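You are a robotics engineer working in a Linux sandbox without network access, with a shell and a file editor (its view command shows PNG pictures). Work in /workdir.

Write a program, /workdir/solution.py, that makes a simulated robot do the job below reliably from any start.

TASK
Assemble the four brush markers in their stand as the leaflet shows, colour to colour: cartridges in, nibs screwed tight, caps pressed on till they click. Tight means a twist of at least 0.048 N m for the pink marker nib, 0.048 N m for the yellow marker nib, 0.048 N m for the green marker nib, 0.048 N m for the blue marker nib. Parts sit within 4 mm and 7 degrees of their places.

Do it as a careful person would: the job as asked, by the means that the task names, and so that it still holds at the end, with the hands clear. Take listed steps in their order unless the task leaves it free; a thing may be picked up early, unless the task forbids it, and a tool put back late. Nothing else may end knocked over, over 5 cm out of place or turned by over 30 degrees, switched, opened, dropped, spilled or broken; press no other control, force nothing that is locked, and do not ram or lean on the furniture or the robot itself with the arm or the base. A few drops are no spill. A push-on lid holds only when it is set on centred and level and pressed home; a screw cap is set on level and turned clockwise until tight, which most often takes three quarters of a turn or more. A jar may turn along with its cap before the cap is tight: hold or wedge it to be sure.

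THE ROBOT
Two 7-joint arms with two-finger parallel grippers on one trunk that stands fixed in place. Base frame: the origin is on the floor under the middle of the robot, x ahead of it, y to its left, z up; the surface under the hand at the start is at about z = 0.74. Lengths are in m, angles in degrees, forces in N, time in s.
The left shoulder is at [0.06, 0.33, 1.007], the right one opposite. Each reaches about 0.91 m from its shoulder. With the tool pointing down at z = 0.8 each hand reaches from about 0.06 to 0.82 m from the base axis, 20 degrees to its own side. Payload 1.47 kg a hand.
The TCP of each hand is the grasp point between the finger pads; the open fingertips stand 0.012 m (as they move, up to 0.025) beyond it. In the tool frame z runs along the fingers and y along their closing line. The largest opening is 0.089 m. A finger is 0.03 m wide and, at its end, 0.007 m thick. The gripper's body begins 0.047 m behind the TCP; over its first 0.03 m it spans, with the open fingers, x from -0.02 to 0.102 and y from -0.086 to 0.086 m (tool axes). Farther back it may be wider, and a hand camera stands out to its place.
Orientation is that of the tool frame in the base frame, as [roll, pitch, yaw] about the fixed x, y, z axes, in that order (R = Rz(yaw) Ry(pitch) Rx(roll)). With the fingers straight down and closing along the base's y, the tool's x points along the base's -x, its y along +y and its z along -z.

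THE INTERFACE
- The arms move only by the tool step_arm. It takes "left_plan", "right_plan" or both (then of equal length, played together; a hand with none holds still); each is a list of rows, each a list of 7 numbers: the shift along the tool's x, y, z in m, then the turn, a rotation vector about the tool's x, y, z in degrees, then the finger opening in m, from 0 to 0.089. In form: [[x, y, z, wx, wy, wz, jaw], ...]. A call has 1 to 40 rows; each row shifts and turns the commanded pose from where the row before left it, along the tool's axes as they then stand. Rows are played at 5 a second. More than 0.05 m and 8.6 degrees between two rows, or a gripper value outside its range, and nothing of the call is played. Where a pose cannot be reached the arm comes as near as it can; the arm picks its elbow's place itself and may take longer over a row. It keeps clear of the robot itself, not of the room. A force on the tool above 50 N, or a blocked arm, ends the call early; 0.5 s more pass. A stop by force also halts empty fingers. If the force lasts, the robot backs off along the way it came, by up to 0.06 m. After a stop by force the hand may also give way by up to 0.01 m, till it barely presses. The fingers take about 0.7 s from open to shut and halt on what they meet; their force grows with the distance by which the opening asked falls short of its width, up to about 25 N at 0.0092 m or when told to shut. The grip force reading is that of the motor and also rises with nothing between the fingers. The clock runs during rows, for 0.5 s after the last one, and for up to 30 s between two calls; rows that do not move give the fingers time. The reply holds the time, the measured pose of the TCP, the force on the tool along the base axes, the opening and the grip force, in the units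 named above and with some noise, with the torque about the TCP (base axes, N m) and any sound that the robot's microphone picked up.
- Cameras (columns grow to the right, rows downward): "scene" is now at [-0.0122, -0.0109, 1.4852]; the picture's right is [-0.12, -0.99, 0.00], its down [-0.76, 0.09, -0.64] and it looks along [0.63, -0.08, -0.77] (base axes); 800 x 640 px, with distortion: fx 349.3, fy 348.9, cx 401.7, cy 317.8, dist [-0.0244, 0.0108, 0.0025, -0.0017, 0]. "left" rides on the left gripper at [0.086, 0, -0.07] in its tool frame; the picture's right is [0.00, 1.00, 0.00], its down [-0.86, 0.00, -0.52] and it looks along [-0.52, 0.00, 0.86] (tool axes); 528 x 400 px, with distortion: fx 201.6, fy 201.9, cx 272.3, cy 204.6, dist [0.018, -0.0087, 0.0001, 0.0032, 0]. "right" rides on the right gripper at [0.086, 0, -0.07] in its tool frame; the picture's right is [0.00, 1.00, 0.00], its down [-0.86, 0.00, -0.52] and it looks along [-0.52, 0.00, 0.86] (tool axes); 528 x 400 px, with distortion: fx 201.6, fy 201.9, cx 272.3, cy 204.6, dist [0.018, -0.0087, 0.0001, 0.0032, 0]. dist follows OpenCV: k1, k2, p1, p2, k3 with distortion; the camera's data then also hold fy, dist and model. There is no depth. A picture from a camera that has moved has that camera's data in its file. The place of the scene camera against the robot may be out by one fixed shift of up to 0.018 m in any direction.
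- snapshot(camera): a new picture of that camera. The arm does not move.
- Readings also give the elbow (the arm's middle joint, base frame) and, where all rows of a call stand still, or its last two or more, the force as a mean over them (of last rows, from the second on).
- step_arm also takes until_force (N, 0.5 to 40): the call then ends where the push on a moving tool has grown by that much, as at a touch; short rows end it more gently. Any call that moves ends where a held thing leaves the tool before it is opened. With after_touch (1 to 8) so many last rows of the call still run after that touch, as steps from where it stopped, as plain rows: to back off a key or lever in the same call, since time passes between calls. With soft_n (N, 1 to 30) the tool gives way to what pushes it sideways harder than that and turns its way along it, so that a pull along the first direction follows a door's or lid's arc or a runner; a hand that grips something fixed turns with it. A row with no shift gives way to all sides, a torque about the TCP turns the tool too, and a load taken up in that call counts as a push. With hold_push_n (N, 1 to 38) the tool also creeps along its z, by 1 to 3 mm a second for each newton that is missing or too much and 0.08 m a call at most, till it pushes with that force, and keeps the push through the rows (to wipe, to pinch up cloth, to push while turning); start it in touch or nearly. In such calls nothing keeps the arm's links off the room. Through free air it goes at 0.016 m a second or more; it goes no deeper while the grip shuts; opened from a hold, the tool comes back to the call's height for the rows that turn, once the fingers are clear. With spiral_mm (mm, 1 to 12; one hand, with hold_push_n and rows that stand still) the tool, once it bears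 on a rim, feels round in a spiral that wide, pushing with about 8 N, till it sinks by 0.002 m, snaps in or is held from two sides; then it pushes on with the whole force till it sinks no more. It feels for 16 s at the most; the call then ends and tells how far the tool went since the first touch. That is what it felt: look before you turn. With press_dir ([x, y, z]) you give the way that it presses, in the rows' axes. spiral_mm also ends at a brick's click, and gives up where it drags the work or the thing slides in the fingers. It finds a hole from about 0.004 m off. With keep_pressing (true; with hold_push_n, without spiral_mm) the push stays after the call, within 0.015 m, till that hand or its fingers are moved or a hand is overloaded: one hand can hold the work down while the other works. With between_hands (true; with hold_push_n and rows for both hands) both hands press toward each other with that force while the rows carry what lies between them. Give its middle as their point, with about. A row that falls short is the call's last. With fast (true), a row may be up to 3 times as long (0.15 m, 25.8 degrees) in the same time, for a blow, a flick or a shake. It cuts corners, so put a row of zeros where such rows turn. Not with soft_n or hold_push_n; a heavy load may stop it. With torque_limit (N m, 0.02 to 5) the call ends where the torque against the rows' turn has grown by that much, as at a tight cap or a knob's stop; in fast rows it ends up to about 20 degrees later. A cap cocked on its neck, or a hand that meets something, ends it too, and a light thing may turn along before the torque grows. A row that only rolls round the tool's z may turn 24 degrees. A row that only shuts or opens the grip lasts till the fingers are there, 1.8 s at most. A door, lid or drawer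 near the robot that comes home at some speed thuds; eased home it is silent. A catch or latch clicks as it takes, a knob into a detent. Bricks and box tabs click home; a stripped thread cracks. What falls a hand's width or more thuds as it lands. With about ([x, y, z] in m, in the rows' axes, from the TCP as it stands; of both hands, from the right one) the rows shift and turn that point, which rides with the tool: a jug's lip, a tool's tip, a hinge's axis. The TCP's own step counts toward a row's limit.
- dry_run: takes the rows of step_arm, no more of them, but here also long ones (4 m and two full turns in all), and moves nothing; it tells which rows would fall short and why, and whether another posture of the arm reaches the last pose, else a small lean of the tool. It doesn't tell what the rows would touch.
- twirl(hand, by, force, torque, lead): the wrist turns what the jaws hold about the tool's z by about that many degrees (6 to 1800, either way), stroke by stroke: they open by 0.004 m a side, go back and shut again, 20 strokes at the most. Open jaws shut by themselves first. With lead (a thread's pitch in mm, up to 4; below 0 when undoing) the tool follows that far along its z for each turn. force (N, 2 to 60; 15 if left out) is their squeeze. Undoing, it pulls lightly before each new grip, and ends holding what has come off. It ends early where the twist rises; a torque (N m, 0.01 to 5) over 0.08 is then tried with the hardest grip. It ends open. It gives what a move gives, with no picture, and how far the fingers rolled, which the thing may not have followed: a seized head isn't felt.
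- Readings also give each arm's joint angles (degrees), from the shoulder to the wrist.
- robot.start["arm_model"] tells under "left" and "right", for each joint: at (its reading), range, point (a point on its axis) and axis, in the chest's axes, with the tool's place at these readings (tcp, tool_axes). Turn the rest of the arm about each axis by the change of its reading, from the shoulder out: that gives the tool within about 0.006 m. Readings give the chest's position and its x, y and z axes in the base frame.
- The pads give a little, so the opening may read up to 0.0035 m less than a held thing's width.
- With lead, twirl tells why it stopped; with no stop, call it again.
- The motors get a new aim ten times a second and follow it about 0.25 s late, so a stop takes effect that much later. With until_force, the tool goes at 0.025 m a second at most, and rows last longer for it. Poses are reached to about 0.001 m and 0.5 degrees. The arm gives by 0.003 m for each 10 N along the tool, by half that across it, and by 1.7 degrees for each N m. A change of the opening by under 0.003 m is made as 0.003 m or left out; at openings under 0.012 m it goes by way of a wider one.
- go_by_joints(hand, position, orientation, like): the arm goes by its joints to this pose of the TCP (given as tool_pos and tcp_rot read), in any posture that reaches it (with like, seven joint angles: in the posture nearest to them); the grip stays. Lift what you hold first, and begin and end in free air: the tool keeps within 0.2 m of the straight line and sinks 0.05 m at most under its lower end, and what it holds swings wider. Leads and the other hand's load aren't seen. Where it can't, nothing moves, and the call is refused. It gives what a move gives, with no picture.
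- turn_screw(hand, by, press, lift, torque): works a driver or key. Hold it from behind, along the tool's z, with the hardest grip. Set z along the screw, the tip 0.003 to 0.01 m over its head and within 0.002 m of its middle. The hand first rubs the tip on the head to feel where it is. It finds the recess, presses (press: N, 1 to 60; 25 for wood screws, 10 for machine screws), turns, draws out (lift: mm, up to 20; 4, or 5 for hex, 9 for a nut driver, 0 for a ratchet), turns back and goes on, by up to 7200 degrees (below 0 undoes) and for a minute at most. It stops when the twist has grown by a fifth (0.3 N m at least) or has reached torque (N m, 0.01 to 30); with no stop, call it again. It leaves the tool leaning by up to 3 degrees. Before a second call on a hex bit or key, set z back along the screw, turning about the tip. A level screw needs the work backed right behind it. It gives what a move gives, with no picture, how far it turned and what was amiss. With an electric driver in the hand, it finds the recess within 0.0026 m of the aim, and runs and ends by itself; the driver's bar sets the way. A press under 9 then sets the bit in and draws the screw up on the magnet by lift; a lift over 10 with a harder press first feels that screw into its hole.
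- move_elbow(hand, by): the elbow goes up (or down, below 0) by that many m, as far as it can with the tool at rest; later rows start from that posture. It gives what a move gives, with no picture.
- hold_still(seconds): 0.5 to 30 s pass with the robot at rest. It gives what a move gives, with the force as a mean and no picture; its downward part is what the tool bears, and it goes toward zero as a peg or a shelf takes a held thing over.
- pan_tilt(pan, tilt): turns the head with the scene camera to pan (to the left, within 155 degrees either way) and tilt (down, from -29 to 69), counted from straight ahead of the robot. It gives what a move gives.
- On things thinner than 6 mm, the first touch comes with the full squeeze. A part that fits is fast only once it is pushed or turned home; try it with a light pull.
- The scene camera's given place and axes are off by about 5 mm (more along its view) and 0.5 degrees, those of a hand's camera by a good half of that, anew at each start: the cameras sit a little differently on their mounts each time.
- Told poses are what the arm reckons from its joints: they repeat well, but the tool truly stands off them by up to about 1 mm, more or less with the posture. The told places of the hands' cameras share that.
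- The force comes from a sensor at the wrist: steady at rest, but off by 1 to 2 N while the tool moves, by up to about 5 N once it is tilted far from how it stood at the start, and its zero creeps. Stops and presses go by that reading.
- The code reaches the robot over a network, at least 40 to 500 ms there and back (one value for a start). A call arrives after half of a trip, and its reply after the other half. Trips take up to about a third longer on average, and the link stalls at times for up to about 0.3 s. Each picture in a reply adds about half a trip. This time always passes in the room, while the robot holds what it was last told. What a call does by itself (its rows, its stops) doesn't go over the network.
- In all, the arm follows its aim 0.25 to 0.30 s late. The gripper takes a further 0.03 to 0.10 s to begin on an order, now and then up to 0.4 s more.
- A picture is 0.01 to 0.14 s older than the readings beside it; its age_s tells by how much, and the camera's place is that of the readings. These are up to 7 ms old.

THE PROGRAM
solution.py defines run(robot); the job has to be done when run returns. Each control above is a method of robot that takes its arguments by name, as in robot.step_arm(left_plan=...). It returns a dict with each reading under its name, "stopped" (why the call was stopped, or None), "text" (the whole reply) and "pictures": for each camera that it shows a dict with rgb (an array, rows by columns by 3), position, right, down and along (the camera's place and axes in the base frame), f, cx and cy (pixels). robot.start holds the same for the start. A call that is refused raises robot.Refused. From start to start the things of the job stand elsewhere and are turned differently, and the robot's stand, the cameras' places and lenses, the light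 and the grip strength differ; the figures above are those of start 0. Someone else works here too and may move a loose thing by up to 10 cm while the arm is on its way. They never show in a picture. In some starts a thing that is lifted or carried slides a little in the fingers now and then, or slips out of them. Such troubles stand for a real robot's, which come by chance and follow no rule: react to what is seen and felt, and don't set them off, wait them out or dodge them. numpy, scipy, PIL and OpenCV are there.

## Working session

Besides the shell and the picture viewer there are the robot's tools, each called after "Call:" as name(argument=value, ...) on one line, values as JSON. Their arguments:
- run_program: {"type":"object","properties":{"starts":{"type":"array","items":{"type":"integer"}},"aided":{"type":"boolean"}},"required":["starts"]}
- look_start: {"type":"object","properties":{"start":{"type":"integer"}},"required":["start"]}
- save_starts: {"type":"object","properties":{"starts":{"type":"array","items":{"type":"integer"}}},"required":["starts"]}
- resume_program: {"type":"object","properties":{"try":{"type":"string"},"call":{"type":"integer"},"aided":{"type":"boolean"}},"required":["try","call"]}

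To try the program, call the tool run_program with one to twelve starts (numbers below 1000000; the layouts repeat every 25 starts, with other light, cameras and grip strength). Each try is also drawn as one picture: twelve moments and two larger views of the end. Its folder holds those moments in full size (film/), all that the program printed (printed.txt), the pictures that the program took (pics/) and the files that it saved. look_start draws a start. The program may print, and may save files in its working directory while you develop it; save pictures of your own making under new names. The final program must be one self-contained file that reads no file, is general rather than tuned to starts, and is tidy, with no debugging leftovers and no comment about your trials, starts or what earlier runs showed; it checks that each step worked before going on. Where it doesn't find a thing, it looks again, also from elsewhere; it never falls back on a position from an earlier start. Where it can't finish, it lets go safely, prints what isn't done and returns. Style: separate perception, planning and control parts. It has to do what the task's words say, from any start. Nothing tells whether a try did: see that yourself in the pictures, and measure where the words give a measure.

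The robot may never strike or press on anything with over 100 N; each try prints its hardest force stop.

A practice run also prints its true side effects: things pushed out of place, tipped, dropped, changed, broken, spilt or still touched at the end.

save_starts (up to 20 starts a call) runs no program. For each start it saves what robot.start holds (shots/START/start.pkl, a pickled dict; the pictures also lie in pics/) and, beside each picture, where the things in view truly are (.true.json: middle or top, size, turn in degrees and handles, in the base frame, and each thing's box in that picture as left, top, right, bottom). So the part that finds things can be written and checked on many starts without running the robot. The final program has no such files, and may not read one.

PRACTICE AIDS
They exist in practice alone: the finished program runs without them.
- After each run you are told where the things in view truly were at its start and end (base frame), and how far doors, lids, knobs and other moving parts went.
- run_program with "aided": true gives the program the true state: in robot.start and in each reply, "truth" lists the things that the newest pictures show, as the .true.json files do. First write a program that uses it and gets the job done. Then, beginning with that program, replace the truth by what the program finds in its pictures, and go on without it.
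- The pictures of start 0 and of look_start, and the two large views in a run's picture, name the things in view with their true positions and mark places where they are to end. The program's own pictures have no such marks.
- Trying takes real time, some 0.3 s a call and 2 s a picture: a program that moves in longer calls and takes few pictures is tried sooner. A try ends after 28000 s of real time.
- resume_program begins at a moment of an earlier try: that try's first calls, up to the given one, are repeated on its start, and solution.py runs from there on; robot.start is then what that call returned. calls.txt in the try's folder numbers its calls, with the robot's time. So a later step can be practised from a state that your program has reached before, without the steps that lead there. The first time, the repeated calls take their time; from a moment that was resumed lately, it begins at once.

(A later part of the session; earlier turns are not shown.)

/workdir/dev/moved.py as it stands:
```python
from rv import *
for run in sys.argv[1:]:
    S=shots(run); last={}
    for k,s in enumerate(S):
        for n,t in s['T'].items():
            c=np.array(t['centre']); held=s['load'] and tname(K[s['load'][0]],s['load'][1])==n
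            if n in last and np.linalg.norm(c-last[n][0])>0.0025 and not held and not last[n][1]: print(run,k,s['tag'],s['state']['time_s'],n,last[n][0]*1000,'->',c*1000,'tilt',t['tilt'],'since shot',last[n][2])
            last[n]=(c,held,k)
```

Call:
run_program(starts=[13,14,16,18,19,22], aided=true)

```text
start 13: the program ran to its end; ended at 691 s after 498 calls; force stops 0; side effects: none; picture: runs/017_start13/film.png
truly, at the start (base frame, m): marker stand middle [0.556, 0.027, 0.759], turned -85.0 degrees; pink marker barrel middle [0.608, 0.385, 0.785], turned -90.0 degrees; pink ink cartridge middle [0.493, 0.325, 0.775], turned -90.0 degrees; yellow marker barrel middle [0.608, 0.265, 0.785], turned -90.0 degrees; yellow ink cartridge middle [0.493, 0.385, 0.775], turned -90.0 degrees; green marker barrel middle [0.608, 0.445, 0.785], turned -90.0 degrees; green ink cartridge middle [0.493, 0.265, 0.775], turned -90.0 degrees; blue marker barrel middle [0.608, 0.325, 0.785], turned -90.0 degrees; blue ink cartridge middle [0.493, 0.445, 0.775], turned -90.0 degrees; pink marker nib middle [0.436, -0.259, 0.759], turned -69.0 degrees; pink marker cap middle [0.442, -0.311, 0.759], turned -106.0 degrees; yellow marker nib middle [0.659, -0.34, 0.759], turned -92.0 degrees; yellow marker cap middle [0.52, -0.216, 0.759], turned -44.0 degrees; green marker nib middle [0.499, -0.367, 0.759], turned 21.0 degrees; green marker cap middle [0.657, -0.264, 0.759], turned -42.0 degrees; blue marker nib middle [0.542, -0.338, 0.759], turned -69.0 degrees
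truly, at the end (base frame, m): marker stand middle [0.556, 0.027, 0.759], turned -85.0 degrees; pink marker barrel middle [0.423, 0.111, 0.75], turned 139.0 degrees; yellow marker barrel middle [0.561, 0.06, 0.793], turned -120.0 degrees; yellow ink cartridge middle [0.56, 0.06, 0.819], turned -133.0 degrees; green marker barrel middle [0.567, -0.004, 0.793], turned -108.0 degrees; green ink cartridge middle [0.567, -0.003, 0.819], turned -98.0 degrees; blue marker barrel middle [0.573, -0.067, 0.793], turned -119.0 degrees; blue ink cartridge middle [0.573, -0.068, 0.819], turned -132.0 degrees; pink marker nib middle [0.377, 0.06, 0.75], turned 139.0 degrees; pink marker cap middle [0.442, -0.311, 0.759], turned -106.0 degrees; yellow marker nib middle [0.659, -0.34, 0.759], turned -92.0 degrees; yellow marker cap middle [0.52, -0.216, 0.759], turned -44.0 degrees; green marker nib middle [0.499, -0.367, 0.759], turned 22.0 degrees; green marker cap middle [0.657, -0.264, 0.759], turned -41.0 degrees; blue marker nib middle [0.542, -0.338, 0.759], turned -69.0 degrees; blue marker cap middle [0.533, -0.274, 0.759], turned -61.0 degrees
Looking again, as the pink nib meets nothing at its place.
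The pink marker looks 0 steps done, not 2.
Setback at 'nib set on', pink: the place for the pink nib is not as expected.
Looking again, as the place for the pink barrel is not as expected.
Setback at 'barrel in the stand', pink: the place for the pink barrel is not as expected.
Not done: pink: barrel in the stand; pink: cartridge in; pink: nib set on; pink: nib screwed tight; pink: cap

start 14: the program ran to its end; ended at 798 s after 555 calls; force stops 0; side effects: none; picture: runs/017_start14/film.png
truly, at the start (base frame, m): marker stand middle [0.554, 0.031, 0.759], turned -94.0 degrees; pink marker barrel middle [0.608, 0.385, 0.785], turned -90.0 degrees; pink ink cartridge middle [0.493, 0.325, 0.775], turned -90.0 degrees; yellow marker barrel middle [0.608, 0.265, 0.785], turned -90.0 degrees; yellow ink cartridge middle [0.493, 0.385, 0.775], turned -90.0 degrees; green marker barrel middle [0.608, 0.445, 0.785], turned -90.0 degrees; green ink cartridge middle [0.493, 0.265, 0.775], turned -90.0 degrees; blue marker barrel middle [0.608, 0.325, 0.785], turned -90.0 degrees; blue ink cartridge middle [0.493, 0.445, 0.775], turned -90.0 degrees; pink marker nib middle [0.567, -0.295, 0.759], turned -143.0 degrees; pink marker cap middle [0.458, -0.344, 0.759], turned 126.0 degrees; yellow marker nib middle [0.575, -0.199, 0.759], turned -109.0 degrees; yellow marker cap middle [0.459, -0.284, 0.759], turned 140.0 degrees; green marker nib middle [0.681, -0.218, 0.759], turned -30.0 degrees; green marker cap middle [0.693, -0.318, 0.759], turned -36.0 degrees; blue marker nib middle [0.612, -0.276, 0.759], turned 72.0 degrees
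truly, at the end (base frame, m): marker stand middle [0.539, 0.1, 0.759], turned -74.0 degrees; pink marker barrel middle [0.52, 0.194, 0.793], turned -108.0 degrees; pink ink cartridge middle [0.521, 0.194, 0.819], turned -76.0 degrees; yellow marker barrel middle [0.538, 0.133, 0.793], turned -96.0 degrees; green marker barrel middle [0.555, 0.071, 0.793], turned -95.0 degrees; green ink cartridge middle [0.555, 0.071, 0.819], turned -83.0 degrees; blue marker barrel middle [0.572, 0.009, 0.793], turned -108.0 degrees; blue ink cartridge middle [0.572, 0.009, 0.819], turned -96.0 degrees; pink marker nib middle [0.566, -0.293, 0.759], turned 128.0 degrees; pink marker cap middle [0.459, -0.343, 0.759], turned 36.0 degrees; yellow marker nib middle [0.538, 0.133, 0.862], turned -176.0 degrees; yellow marker cap middle [0.458, -0.285, 0.759], turned -133.0 degrees; green marker nib middle [0.434, 0.138, 0.75], turned -138.0 degrees; green marker cap middle [0.692, -0.32, 0.759], turned -124.0 degrees; blue marker nib middle [0.611, -0.276, 0.759], turned 156.0 degrees; blue marker cap middle [0.451, -0.062, 0.75], turned 174.0 degrees
Looking again, as the place for the blue cartridge is not as expected.
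Setback at 'nib set on', pink: there is no way to take the pink nib.
Looking again, as the place for the green nib is not as expected.
Setback at 'nib set on', green: the place for the green nib is not as expected.
Setback at 'nib set on', blue: there is no way to take the blue nib.
Not done: pink: nib set on; pink: nib screwed tight; pink: cap pressed on; yellow: nib screwed tight; yellow:

start 16: the program ran to its end; ended at 1165 s after 728 calls; force stops 0; side effects: none; picture: runs/017_start16/film.png
truly, at the start (base frame, m): marker stand middle [0.547, -0.114, 0.759], turned -90.0 degrees; pink marker barrel middle [0.608, 0.235, 0.785], turned -90.0 degrees; pink ink cartridge middle [0.493, 0.175, 0.775], turned -90.0 degrees; yellow marker barrel middle [0.608, 0.115, 0.785], turned -90.0 degrees; yellow ink cartridge middle [0.493, 0.235, 0.775], turned -90.0 degrees; green marker barrel middle [0.608, 0.295, 0.785], turned -90.0 degrees; green ink cartridge middle [0.493, 0.115, 0.775], turned -90.0 degrees; blue marker barrel middle [0.608, 0.175, 0.785], turned -90.0 degrees; blue ink cartridge middle [0.493, 0.295, 0.775], turned -90.0 degrees; pink marker nib middle [0.651, -0.423, 0.759], turned 149.0 degrees; pink marker cap middle [0.542, -0.432, 0.759], turned 26.0 degrees; yellow marker nib middle [0.527, -0.391, 0.759], turned -99.0 degrees; yellow marker cap middle [0.667, -0.469, 0.759], turned 81.0 degrees; green marker nib middle [0.65, -0.53, 0.759], turned -96.0 degrees; green marker cap middle [0.483, -0.512, 0.759], turned 118.0 degrees; blue marker nib middle [0.54, -0.521, 0.759], turned 35.0 degrees
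truly, at the end (base frame, m): marker stand middle [0.547, -0.114, 0.759], turned -90.0 degrees; pink marker barrel middle [0.554, -0.018, 0.793], turned -126.0 degrees; yellow marker barrel middle [0.555, -0.082, 0.793], turned -146.0 degrees; green marker barrel middle [0.555, -0.146, 0.793], turned -145.0 degrees; blue marker barrel middle [0.556, -0.21, 0.793], turned -155.0 degrees; pink marker nib middle [0.554, -0.018, 0.858], turned -71.0 degrees; pink marker cap middle [0.543, -0.434, 0.759], turned -64.0 degrees; yellow marker nib middle [0.555, -0.082, 0.862], turned 160.0 degrees; yellow marker cap middle [0.665, -0.468, 0.759], turned 164.0 degrees; green marker nib middle [0.555, -0.146, 0.862], turned 162.0 degrees; green marker cap middle [0.482, -0.513, 0.759], turned -149.0 degrees; blue marker nib middle [0.556, -0.21, 0.862], turned 81.0 degrees; blue marker cap middle [0.584, -0.368, 0.759], turned -80.0 degrees; barrel board middle [0.553, 0.205, 0.75], turned -90.0 degrees; brush marker leaflet middle [0.836, -0.114, 0.873], turned -89.0 degrees; nib board middle [0.553, -0.413, 0.748], turned -86.0 degrees
Setback at 'nib set on', blue: the blue nib is no longer where it was.
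Setback at 'nib screwed tight', pink: the pink nib does not get tight.
Setback at 'nib screwed tight', yellow: no free way for the left arm.
Setback at 'nib screwed tight', yellow: no free way for the left arm.
Setback at 'nib screwed tight', yellow: no free way for the left arm.
While clearing the hands: no free way for the left arm.
While clearing the hands: no free way for the right arm.
Not done: pink: nib screwed tight; pink: cap pressed on; yellow: nib screwed tight; yellow: cap pressed on; gr

start 18: the program ran to its end; ended at 680 s after 544 calls; force stops 0; side effects: none; picture: runs/017_start18/film.png
truly, at the start (base frame, m): marker stand middle [0.593, 0.023, 0.759], turned -86.0 degrees; pink marker barrel middle [0.658, 0.385, 0.785], turned -90.0 degrees; pink ink cartridge middle [0.543, 0.325, 0.775], turned -90.0 degrees; yellow marker barrel middle [0.658, 0.265, 0.785], turned -90.0 degrees; yellow ink cartridge middle [0.543, 0.385, 0.775], turned -90.0 degrees; green marker barrel middle [0.658, 0.445, 0.785], turned -90.0 degrees; green ink cartridge middle [0.543, 0.265, 0.775], turned -90.0 degrees; blue marker barrel middle [0.658, 0.325, 0.785], turned -90.0 degrees; blue ink cartridge middle [0.543, 0.445, 0.775], turned -90.0 degrees; pink marker nib middle [0.622, -0.192, 0.759], turned -174.0 degrees; pink marker cap middle [0.644, -0.316, 0.759], turned -169.0 degrees; yellow marker nib middle [0.621, -0.262, 0.759], turned 166.0 degrees; yellow marker cap middle [0.72, -0.251, 0.759], turned -145.0 degrees; green marker nib middle [0.59, -0.384, 0.759], turned -177.0 degrees; green marker cap middle [0.732, -0.381, 0.759], turned 148.0 degrees; blue marker nib middle [0.514, -0.369, 0.759], turned 107.0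 degrees
truly, at the end (base frame, m): marker stand middle [0.593, 0.023, 0.759], turned -86.0 degrees; pink marker barrel middle [0.489, -0.064, 0.75], turned -32.0 degrees; yellow marker barrel middle [0.598, 0.056, 0.793], turned -120.0 degrees; yellow ink cartridge middle [0.598, 0.056, 0.819], turned -154.0 degrees; green marker barrel middle [0.603, -0.008, 0.793], turned -136.0 degrees; green ink cartridge middle [0.603, -0.008, 0.819], turned 170.0 degrees; blue marker barrel middle [0.607, -0.072, 0.793], turned -120.0 degrees; blue ink cartridge middle [0.607, -0.071, 0.819], turned 146.0 degrees; pink marker nib middle [0.526, -0.006, 0.75], turned 148.0 degrees; pink marker cap middle [0.644, -0.316, 0.759], turned -169.0 degrees; yellow marker nib middle [0.621, -0.262, 0.759], turned 164.0 degrees; yellow marker cap middle [0.72, -0.251, 0.759], turned -146.0 degrees; green marker nib middle [0.59, -0.384, 0.759], turned -179.0 degrees; green marker cap middle [0.732, -0.381, 0.759], turned 146.0 degrees; blue marker nib middle [0.514, -0.369, 0.759], turned 107.0 degrees; blue marker cap middle [0.706, -0.342, 0.759], turned -67.0 degrees
Looking again, as the pink nib meets nothing at its place.
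The pink marker looks 0 steps done, not 2.
Setback at 'nib set on', pink: the place for the pink nib is not as expected.
Looking again, as the place for the pink barrel is not as expected.
Setback at 'barrel in the stand', pink: the place for the pink barrel is not as expected.
Not done: pink: barrel in the stand; pink: cartridge in; pink: nib set on; pink: nib screwed tight; pink: cap

start 19: the program ran to its end; ended at 689 s after 526 calls; force stops 0; side effects: none; picture: runs/017_start19/film.png
truly, at the start (base frame, m): marker stand middle [0.534, 0.022, 0.759], turned -88.0 degrees; pink marker barrel middle [0.608, 0.385, 0.785], turned -90.0 degrees; pink ink cartridge middle [0.493, 0.325, 0.775], turned -90.0 degrees; yellow marker barrel middle [0.608, 0.265, 0.785], turned -90.0 degrees; yellow ink cartridge middle [0.493, 0.385, 0.775], turned -90.0 degrees; green marker barrel middle [0.608, 0.445, 0.785], turned -90.0 degrees; green ink cartridge middle [0.493, 0.265, 0.775], turned -90.0 degrees; blue marker barrel middle [0.608, 0.325, 0.785], turned -90.0 degrees; blue ink cartridge middle [0.493, 0.445, 0.775], turned -90.0 degrees; pink marker nib middle [0.669, -0.29, 0.759], turned -158.0 degrees; pink marker cap middle [0.435, -0.275, 0.759], turned 105.0 degrees; yellow marker nib middle [0.646, -0.203, 0.759], turned -135.0 degrees; yellow marker cap middle [0.446, -0.198, 0.759], turned 80.0 degrees; green marker nib middle [0.584, -0.31, 0.759], turned 162.0 degrees; green marker cap middle [0.569, -0.177, 0.759], turned -171.0 degrees; blue marker nib middle [0.593, -0.379, 0.759], turned -55.0 degrees
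truly, at the end (base frame, m): marker stand middle [0.534, 0.022, 0.759], turned -88.0 degrees; pink marker barrel middle [0.427, 0.129, 0.75], turned 141.0 degrees; yellow marker barrel middle [0.541, 0.054, 0.793], turned -122.0 degrees; yellow ink cartridge middle [0.542, 0.054, 0.819], turned -134.0 degrees; green marker barrel middle [0.543, -0.01, 0.793], turned -117.0 degrees; green ink cartridge middle [0.543, -0.009, 0.819], turned -106.0 degrees; blue marker barrel middle [0.545, -0.074, 0.793], turned -125.0 degrees; blue ink cartridge middle [0.545, -0.074, 0.819], turned -139.0 degrees; pink marker nib middle [0.384, 0.076, 0.75], turned 141.0 degrees; pink marker cap middle [0.435, -0.275, 0.759], turned 105.0 degrees; yellow marker nib middle [0.646, -0.203, 0.759], turned -136.0 degrees; yellow marker cap middle [0.446, -0.198, 0.759], turned 80.0 degrees; green marker nib middle [0.584, -0.31, 0.759], turned 161.0 degrees; green marker cap middle [0.569, -0.177, 0.759], turned -171.0 degrees; blue marker nib middle [0.593, -0.379, 0.759], turned -55.0 degrees; blue marker cap middle [0.631, -0.374, 0.759], turned 10.0 degrees
Looking again, as the pink nib meets nothing at its place.
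The pink marker looks 0 steps done, not 2.
Setback at 'nib set on', pink: the place for the pink nib is not as expected.
Looking again, as the place for the pink barrel is not as expected.
Setback at 'barrel in the stand', pink: the place for the pink barrel is not as expected.
Not done: pink: barrel in the stand; pink: cartridge in; pink: nib set on; pink: nib screwed tight; pink: cap

start 22: the program ran to its end; ended at 998 s after 637 calls; force stops 0; side effects: none; picture: runs/017_start22/film.png
truly, at the start (base frame, m): marker stand middle [0.549, 0.035, 0.759], turned -90.0 degrees; pink marker barrel middle [0.608, 0.385, 0.785], turned -90.0 degrees; pink ink cartridge middle [0.493, 0.325, 0.775], turned -90.0 degrees; yellow marker barrel middle [0.608, 0.265, 0.785], turned -90.0 degrees; yellow ink cartridge middle [0.493, 0.385, 0.775], turned -90.0 degrees; green marker barrel middle [0.608, 0.445, 0.785], turned -90.0 degrees; green ink cartridge middle [0.493, 0.265, 0.775], turned -90.0 degrees; blue marker barrel middle [0.608, 0.325, 0.785], turned -90.0 degrees; blue ink cartridge middle [0.493, 0.445, 0.775], turned -90.0 degrees; pink marker nib middle [0.671, -0.2, 0.759], turned 158.0 degrees; pink marker cap middle [0.568, -0.252, 0.759], turned -174.0 degrees; yellow marker nib middle [0.45, -0.265, 0.759], turned -162.0 degrees; yellow marker cap middle [0.591, -0.386, 0.759], turned -114.0 degrees; green marker nib middle [0.445, -0.37, 0.759], turned 14.0 degrees; green marker cap middle [0.519, -0.191, 0.759], turned -148.0 degrees; blue marker nib middle [0.562, -0.326, 0.759], turned -26.0 degrees
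truly, at the end (base frame, m): marker stand middle [0.543, 0.152, 0.759], turned -43.0 degrees; pink marker barrel middle [0.479, 0.224, 0.793], turned -77.0 degrees; yellow marker barrel middle [0.525, 0.18, 0.793], turned -77.0 degrees; yellow ink cartridge middle [0.525, 0.18, 0.819], turned -89.0 degrees; green marker barrel middle [0.572, 0.136, 0.793], turned -69.0 degrees; blue marker barrel middle [0.618, 0.092, 0.793], turned -78.0 degrees; pink marker nib middle [0.479, 0.224, 0.862], turned -99.0 degrees; pink marker cap middle [0.567, -0.25, 0.759], turned 96.0 degrees; yellow marker nib middle [0.433, 0.127, 0.75], turned 61.0 degrees; yellow marker cap middle [0.59, -0.386, 0.759], turned 160.0 degrees; green marker nib middle [0.572, 0.136, 0.862], turned -142.0 degrees; green marker cap middle [0.517, -0.189, 0.759], turned 124.0 degrees; blue marker nib middle [0.618, 0.092, 0.862], turned -101.0 degrees; blue marker cap middle [0.578, -0.205, 0.759], turned -22.0 degrees; barrel board middle [0.543, 0.405, 0.75], turned -96.0 degrees; nib board middle [0.555, -0.258, 0.748], turned -92.0 degrees
Looking again, as the place for the blue cartridge is not as expected.
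Setback at 'nib set on', yellow: the yellow nib is no longer where it was.
Looking again, as the place for the blue nib is not as expected.
Looking again, as the place for the yellow nib is not as expected.
Setback at 'nib set on', yellow: the place for the yellow nib is not as expected.
Not done: pink: nib screwed tight; pink: cap pressed on; yellow: nib set on; yellow: nib screwed tight; yellow
```

```bash
cd /workdir && awk '/take_aim  right nib set on/{n++} n==1' runs/017_start19/log.txt | sed -n 1,24p | cut -c1-210; cd dev; python3 moved.py 017_start14 017_start22 | grep -E 'stand|board' | cut -c1-150
```

```text
> take_aim  right nib set on
  #410  523.5 go r n0 [602.8 -79.8 897.2] q [ 54  42 -23  78 -23  77 134] F [-0.6, -1.3, 0.5] T [0.21, -0.04, 0.08] w 0.0196 dq 0  
  #411  525.5 go r n0 [522.6 123.6 886.7] q [ 74  46 -12  92 -82  75 136] F [-1.6, -3.0, 0.6] T [0.1, 0.07, 0.51] w 0.0196 dq 0  
  #412  526.9 st r n3 [466.5 191.1 886.3] q [ 79  53  -8  79 -77  83 131] F [-0.8, -3.1, 0.7] T [0.1, 0.1, 0.49] w 0.0196   
  #413  528.0 st r n2 [466.5 191.  886.3] q [ 79  53  -8  79 -77  83 131] F [-1.2, -3.3, 0.4] T [0.1, 0.06, 0.54] w 0.0196   
   shot 78 right take_aim
  #415  529.5 st r n3 [437.1 106.5 886.2] q [ 81  39  -9 104 -79  82 142] F [-1.2, -3.0, 0.8] T [0.1, 0.11, 0.48] w 0.0196   
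  #416  530.6 st r n2 [436.9 106.8 886.5] q [ 81  39  -9 104 -79  82 142] F [-1.3, -2.8, 0.4] T [0.08, 0.05, 0.47] w 0.0196   
   shot 79 right take_aim
= load err(tool) [-0.7 -0.2 -0.4] tilt 0 true 0
= measure_aim [538.  118.8 837.9] 0.0s
  #418  532.1 st r n3 [520.4 125.4 886.2] q [ 74  46 -11  92 -81  76 136] F [-1.6, -3.0, 0.4] T [0.1, 0.04, 0.51] w 0.0196   
  #419  533.5 st r n3f [520.1 125.1 873.3] q [ 74  48 -11  92 -82  75 138] F [-1.3, -3.3, 0.5] T [0.09, 0.06, 0.53] w 0.0196   
  #420  534.5 st r n2 [520.1 125.1 873.5] q [ 74  48 -11  92 -82  75 138] F [-1.3, -3.2, 0.5] T [0.1, 0.06, 0.52] w 0.0196   
   shot 80 right take_aim
= load err(tool) [-0.6 -0.6 -0.4] tilt 0 true 0
  #422  535.8 st r n2f [520.6 124.8 866.4] q [ 74  48 -11  91 -81  75 138] F [-1.2, -3.0, 0.8] T [0.11, 0.1, 0.49] w 0.0196   
  #423  536.9 st r n2f [520.7 125.2 857.2] q [ 74  50 -11  91 -82  75 139] F [-1.5, -3.2, 0.6] T [0.1, 0.07, 0.54] w 0.0196   
  #424  537.8 st r n1f [519.7 125.1 855.3] q [ 74  50 -11  91 -82  75 139] F [-1.4, -3.1, 0.6] T [0.1, 0.08, 0.51] w 0.0196   
  #425  539.3 st r n3f [521.5 125.  848.2] q [ 74  51 -11  90 -82  75 140] F [0.4, -3.2, -0.5] T [0.06, -0.09, 0.5] w 0.0196  stopped in row 3 (right hand): TOUCH;e row's  
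  #426  540.6 st r n3f [521.1 124.9 846.4] q [ 74  51 -11  90 -82  75 140] F [1.4, -3.6, 2.5] T [-0.01, -0.19, 0.48] w 0.0196   
PRINT Looking again, as the pink nib meets nothing at its place.
  #427  542.1 st r n4 [520.4 124.9 928. ] q [ 74  41 -11  93 -81  76 132] F [-1.0, -3.3, -0.1] T [0.08, 0.02, 0.51] w 0.0196   
> survey 
017_start14 63 look_for 441.3 marker stand [554.  31. 759.] -> [539. 100. 759.] tilt 0 since shot 62
017_start22 63 look_for 480.2 marker stand [549.  35. 759.] -> [543. 152. 759.] tilt 0 since shot 62
```

```bash
cd /workdir && awk '/> tighten/{n++} n==1' runs/017_start16/log.txt | cut -c1-190 | sed 's/ q \[[^]]*\]//' | sed -n 1,90p
```

```text
> tighten  pink
  #574  910.7 go r n0 [ 323.2 -312.8 1132.4] F [-0.5, 0.4, -0.1] T [-0.04, -0.08, -0.06] w 0.0889 dq 1  
  #575  912.4 go r n0 [ 330.3 -520.  1030.1] F [0.2, -0.4, 0.2] T [0.04, 0.02, 0.01] w 0.0889 dq 0  
= steadying <reach cost 1.8 tilt 85 xaz -0 jaw 34 th 85 contact 28 foot [-45.   0.  21.]> 0.1s
  #576  913.8 st l n1 [ 329.7  519.7 1029.9] F [0.7, 0.0, -0.1] T [0.03, 0.08, 0.02] w 0.0335   
  #577  917.6 go l n0 [537.  -19.2 923.5] F [1.0, -0.6, 0.7] T [0.03, 0.11, 0.11] w 0.0335 dq 0  
  #578  918.7 st l n1f [538.1 -18.8 922.4] F [1.1, -0.6, 0.5] T [0.02, 0.08, 0.11] w 0.0335   
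  #579  920.1 st l n2 [538.  -18.9 922.4] F [1.1, -0.7, 1.0] T [0.03, 0.15, 0.13] w 0.0335   
   shot 113 left tighten
= measure_again <pink marker [554.  -17.6 822.3] tilt 0.0 az 114 > 0.0s
  #581  921.9 st l n2f [536.3 -17.5 917.2] F [0.8, -0.7, 0.6] T [0.03, 0.08, 0.13] w 0.0335   
  #582  927.5 st l n23f [538.1 -16.8 805.6] F [1.1, -1.1, 0.4] T [0.03, 0.07, 0.19] w 0.0335   
  #583  928.8 st l n2f [536.4 -17.8 798.8] F [1.0, -0.9, 0.8] T [0.03, 0.12, 0.15] w 0.0335   
  #584  930.2 st l n2 [536.4 -17.7 798.8] F [1.1, -0.6, 0.5] T [0.03, 0.08, 0.1] w 0.0335   
  #585  931.7 st l n1 [536.4 -17.6 798.8] F [1.2, -0.6, 0.4] T [0.03, 0.07, 0.1] w 0.0191   
  #586  933.0 st l n2 [536.4 -17.6 798.8] F [1.0, -0.8, 0.7] T [0.02, 0.11, 0.14] w 0.0191   
= screwing <reach cost 2.1 tilt 0 xaz 90 jaw 28 th 0 contact 20 foot [ 0.  0. 29.] stroke 48> 0.1s
> screw  right <pink nib [554.5 -18.8 863. ] tilt 0.0 az 0 err [ 0.5 -0.8  1. ]>
  #587  934.9 st r n1 [ 329.9 -520.3 1030. ] F [0.2, -0.4, 0.0] T [0.06, 0.03, 0.01] w 0.0288   
  #588  937.4 go r n0 [553.8 -17.9 937.4] F [0.2, -0.8, 0.4] T [0.12, 0.03, 0.0] w 0.0288 dq 0  
  #589  938.9 st r n3 [554.7 -20.  938.3] F [0.3, -1.0, 0.3] T [0.13, 0.03, 0.01] w 0.0288   
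  #590  940.2 st r n2 [554.8 -20.  938.5] F [0.5, -0.6, 0.3] T [0.09, 0.07, 0.01] w 0.0288   
   shot 114 right screw
  #592  942.7 st r n5 [554.6 -17.9 937.7] F [0.3, -0.7, -0.1] T [0.1, 0.05, 0.01] w 0.0288   
  #593  944.0 st r n2 [554.8 -18.2 937.7] F [0.6, -0.6, 0.1] T [0.09, 0.09, 0.0] w 0.0288   
   shot 115 right screw
  #595  947.7 st r n10f [555.2 -18.8 892.3] F [0.3, -0.4, 0.6] T [0.04, 0.02, 0.01] w 0.0288   
  #596  949.6 st r n5f [554.3 -17.9 870.5] F [0.6, -0.4, 0.6] T [0.06, 0.07, 0.01] w 0.0288   
  #597  951.0 st r n2f [554.1 -17.8 862.8] F [0.4, -0.4, 0.3] T [0.05, 0.05, 0.01] w 0.0288   
  #598  952.3 st r n2 [554.1 -17.9 863. ] F [0.3, -0.5, 0.6] T [0.07, 0.05, 0.0] w 0.0288   
  #599  953.6 st r n1 [554.2 -17.8 863. ] F [0.4, -0.9, 0.5] T [0.12, 0.04, 0.0] w 0.0194   
  #600  958.0 st r n12t [554.8 -18.2 862.8] F [1.9, 1.8, 0.5] T [0.24, -0.05, 0.0] w 0.0194   
  #601  959.3 st r n2 [554.8 -18.2 862.8] F [1.7, 1.5, 0.3] T [0.27, -0.03, 0.0] w 0.0194   
  #602  960.6 st r n1 [554.8 -18.5 862.7] F [0.5, -0.5, 0.3] T [0.07, 0.06, 0.01] w 0.0284   
  #603  962.5 st r n5 [554.2 -19.2 861.5] F [0.3, -1.0, 0.1] T [0.14, 0.04, 0.0] w 0.0284   
  #604  963.9 st r n2 [553.9 -18.6 862. ] F [0.5, -0.9, 0.0] T [0.13, 0.06, 0.01] w 0.0284   
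  #605  965.4 st r n1 [554.1 -18.3 862.1] F [1.3, 0.2, 0.5] T [0.14, 0.04, 0.01] w 0.0191   
  #606  968.9 st r n12t [554.5 -18.3 861.8] F [1.8, 0.4, 0.3] T [0.18, 0.03, -0.01] w 0.0191   
  #607  970.2 st r n2 [554.6 -18.2 861.7] F [1.1, 0.1, 0.1] T [0.17, 0.02, 0.0] w 0.0191   
  #608  971.5 st r n1 [554.6 -18.1 861.7] F [0.5, -0.4, 0.4] T [0.06, 0.06, 0.0] w 0.0284   
  #609  973.4 st r n5 [553.5 -17.6 862.3] F [0.1, -0.7, 0.1] T [0.1, 0.01, 0.01] w 0.0284   
  #610  974.7 st r n2 [553.9 -18.2 861.7] F [0.0, -0.4, -0.1] T [0.05, 0.0, 0.0] w 0.0284   
  #611  976.5 st r n1 [553.9 -18.1 861.7] F [0.4, -0.4, 0.2] T [0.1, 0.0, 0.01] w 0.0194   
  #612  979.8 st r n12t [554.9 -18.4 861.8] F [0.9, 1.0, 0.5] T [0.19, 0.08, 0.01] w 0.0194   
  #613  981.1 st r n2 [554.9 -18.5 861.8] F [0.9, 1.5, 0.4] T [0.19, 0.07, -0.01] w 0.0194   
  #614  982.4 st r n1 [555.1 -18.6 861.7] F [0.5, -0.4, 0.2] T [0.06, 0.06, 0.0] w 0.0284   
  #615  984.3 st r n5 [554.6 -18.4 861.8] F [1.1, -0.3, 0.4] T [0.03, 0.13, 0.0] w 0.0284   
  #616  985.6 st r n2 [554.1 -18.3 861.4] F [0.5, -0.5, 0.1] T [0.07, 0.06, 0.0] w 0.0284   
  #617  986.9 st r n1 [554.2 -18.3 861.4] F [0.6, -0.2, 0.5] T [0.04, 0.06, 0.0] w 0.0194   
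  #618  990.7 st r n12t [555.  -18.1 861.1] F [0.4, 0.0, 0.3] T [0.04, 0.01, 0.01] w 0.0194   
  #619  992.0 st r n2 [555.  -18.2 861.1] F [0.6, 0.0, 0.3] T [0.07, 0.04, -0.01] w 0.0194   
  #620  993.3 st r n1 [555.  -18.2 861.1] F [0.4, -0.3, 0.1] T [0.05, 0.04, 0.01] w 0.0284   
  #621  995.3 st r n5 [553.4 -18.1 860.4] F [0.2, -0.6, 0.4] T [0.08, 0.02, 0.0] w 0.0284   
  #622  996.7 st r n2 [553.5 -18.5 860.3] F [0.3, -0.4, 0.5] T [0.06, 0.02, 0.0] w 0.0284   
  #623  998.1 st r n1 [553.8 -18.1 860.4] F [0.7, -0.1, 0.3] T [0.1, 0.0, -0.01] w 0.0194   
  #624 1001.5 st r n12t [554.9 -18.3 860.2] F [0.4, -0.2, 0.7] T [0.06, 0.02, 0.01] w 0.0194   
  #625 1002.9 st r n2 [554.9 -18.3 860.2] F [0.5, -0.5, 0.6] T [0.07, 0.05, -0.01] w 0.0194   
  #626 1004.2 st r n1 [554.9 -18.3 860.2] F [0.1, -0.5, 0.7] T [0.06, 0.0, 0.01] w 0.0284   
  #627 1006.1 st r n5 [553.7 -18.  860.2] F [0.2, -0.6, 0.3] T [0.09, 0.02, 0.01] w 0.0284   
  #628 1007.5 st r n2 [553.8 -18.  860.3] F [0.1, -0.8, 0.4] T [0.11, 0.0, 0.01] w 0.0284   
  #629 1009.0 st r n1 [553.9 -17.9 860.4] F [0.2, -0.3, 0.4] T [0.1, -0.03, 0.01] w 0.0191   
  #630 1012.7 st r n12t [554.9 -18.  860. ] F [0.3, 0.0, 0.2] T [0.22, 0.01, -0.02] w 0.0191   
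  #631 1014.0 st r n2 [555.  -18.4 860. ] F [0.3, 0.8, 0.2] T [0.25, -0.04, 0.0] w 0.0191   
  #632 1015.8 st r n1 [554.9 -18.4 860. ] F [0.2, -0.5, 0.1] T [0.07, 0.02, 0.0] w 0.0284   
  #633 1017.7 st r n5 [554.5 -18.5 859.1] F [-0.5, -0.6, 0.1] T [0.06, -0.08, -0.01] w 0.0284   
  #634 1019.0 st r n2 [554.2 -18.3 859.5] F [-0.2, -0.6, 0.3] T [0.07, -0.04, 0.0] w 0.0284   
  #635 1020.4 st r n1 [554.3 -18.2 859.6] F [0.2, -0.7, 0.5] T [0.13, -0.04, 0.0] w 0.0194   
  #636 1023.7 st r n12t [554.9 -18.2 859.3] F [0.1, 0.6, 0.1] T [0.18, -0.03, 0.01] w 0.0194   
  #637 1025.0 st r n2 [555.  -18.1 859.2] F [0.0, 0.2, 0.2] T [0.16, -0.05, 0.0] w 0.0194   
  #638 1026.3 st r n1 [554.8 -18.4 859. ] F [0.1, -0.7, 0.0] T [0.09, 0.01, 0.0] w 0.0284   
  #639 1028.4 st r n5 [553.7 -18.5 859. ] F [0.3, -0.7, 0.2] T [0.09, 0.02, -0.01] w 0.0284   
  #640 1029.7 st r n2 [553.8 -18.2 859.3] F [0.1, -0.6, -0.1] T [0.08, 0.01, 0.0] w 0.0284   
  #641 1031.0 st r n1 [553.9 -18.1 859.3] F [0.6, 0.0, 0.2] T [0.06, 0.02, 0.0] w 0.0194   
  #642 1034.3 st r n12t [554.9 -17.9 859.1] F [0.8, 0.0, -0.1] T [0.24, 0.02, 0.01] w 0.0194   
  #643 1035.7 st r n2 [554.9 -18.  859. ] F [0.8, 0.4, 0.0] T [0.22, 0.05, -0.01] w 0.0194   
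  #644 1037.2 st r n1 [554.9 -18.  859. ] F [0.6, -0.6, 0.0] T [0.08, 0.08, 0.0] w 0.0284   
  #645 1039.2 st r n5 [553.5 -18.5 857.9] F [0.4, -0.7, 0.0] T [0.09, 0.03, 0.01] w 0.0284   
  #646 1040.5 st r n2 [554.4 -18.9 858.6] F [0.2, -0.6, -0.4] T [0.08, 0.01, -0.01] w 0.0284   
  #647 1041.8 st r n1 [554.5 -18.8 858.6] F [0.2, -0.4, -0.4] T [0.11, -0.05, 0.0] w 0.0191   
  #648 1047.9 st r n24t [554.3 -18.4 858.2] F [0.3, -0.7, -0.1] T [0.05, 0.02, 0.0] w 0.0191   
  #649 1049.2 st r n2 [554.4 -18.5 858.2] F [-0.1, -0.8, -0.1] T [0.07, -0.01, -0.01] w 0.0191   
  #650 1050.6 st r n1 [554.4 -18.5 858.3] F [0.2, -0.2, -0.1] T [0.01, 0.01, 0.01] w 0.0284   
  #651 1052.5 st r n5 [553.9 -16.5 857.6] F [-0.2, -0.4, 0.2] T [0.08, -0.04, 0.0] w 0.0284   
  #652 1053.8 st r n2 [554.1 -17.8 857.8] F [-0.2, -0.7, 0.1] T [0.1, -0.04, 0.0] w 0.0284   
  #653 1055.2 st r n1 [554.1 -17.7 857.8] F [-0.1, -0.7, 0.1] T [0.1, -0.04, 0.0] w 0.0191   
  #654 1060.9 st r n24t [554.7 -18.1 857.5] F [1.3, 0.2, 0.3] T [0.03, 0.04, 0.0] w 0.0191   
  #655 1062.2 st r n2 [554.7 -18.1 857.5] F [1.3, 0.0, 0.3] T [0.03, 0.03, 0.0] w 0.0191   
  #656 1063.5 st r n1 [554.6 -18.1 857.5] F [0.3, -0.4, 0.1] T [0.05, 0.03, 0.0] w 0.0284   
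  #657 1065.5 st r n5 [553.7 -19.  857.6] F [0.1, -0.4, 0.2] T [0.06, 0.0, -0.01] w 0.0284   
  #658 1066.8 st r n2 [553.7 -18.9 857.9] F [0.3, -0.6, 0.5] T [0.08, 0.02, -0.01] w 0.0284   
```

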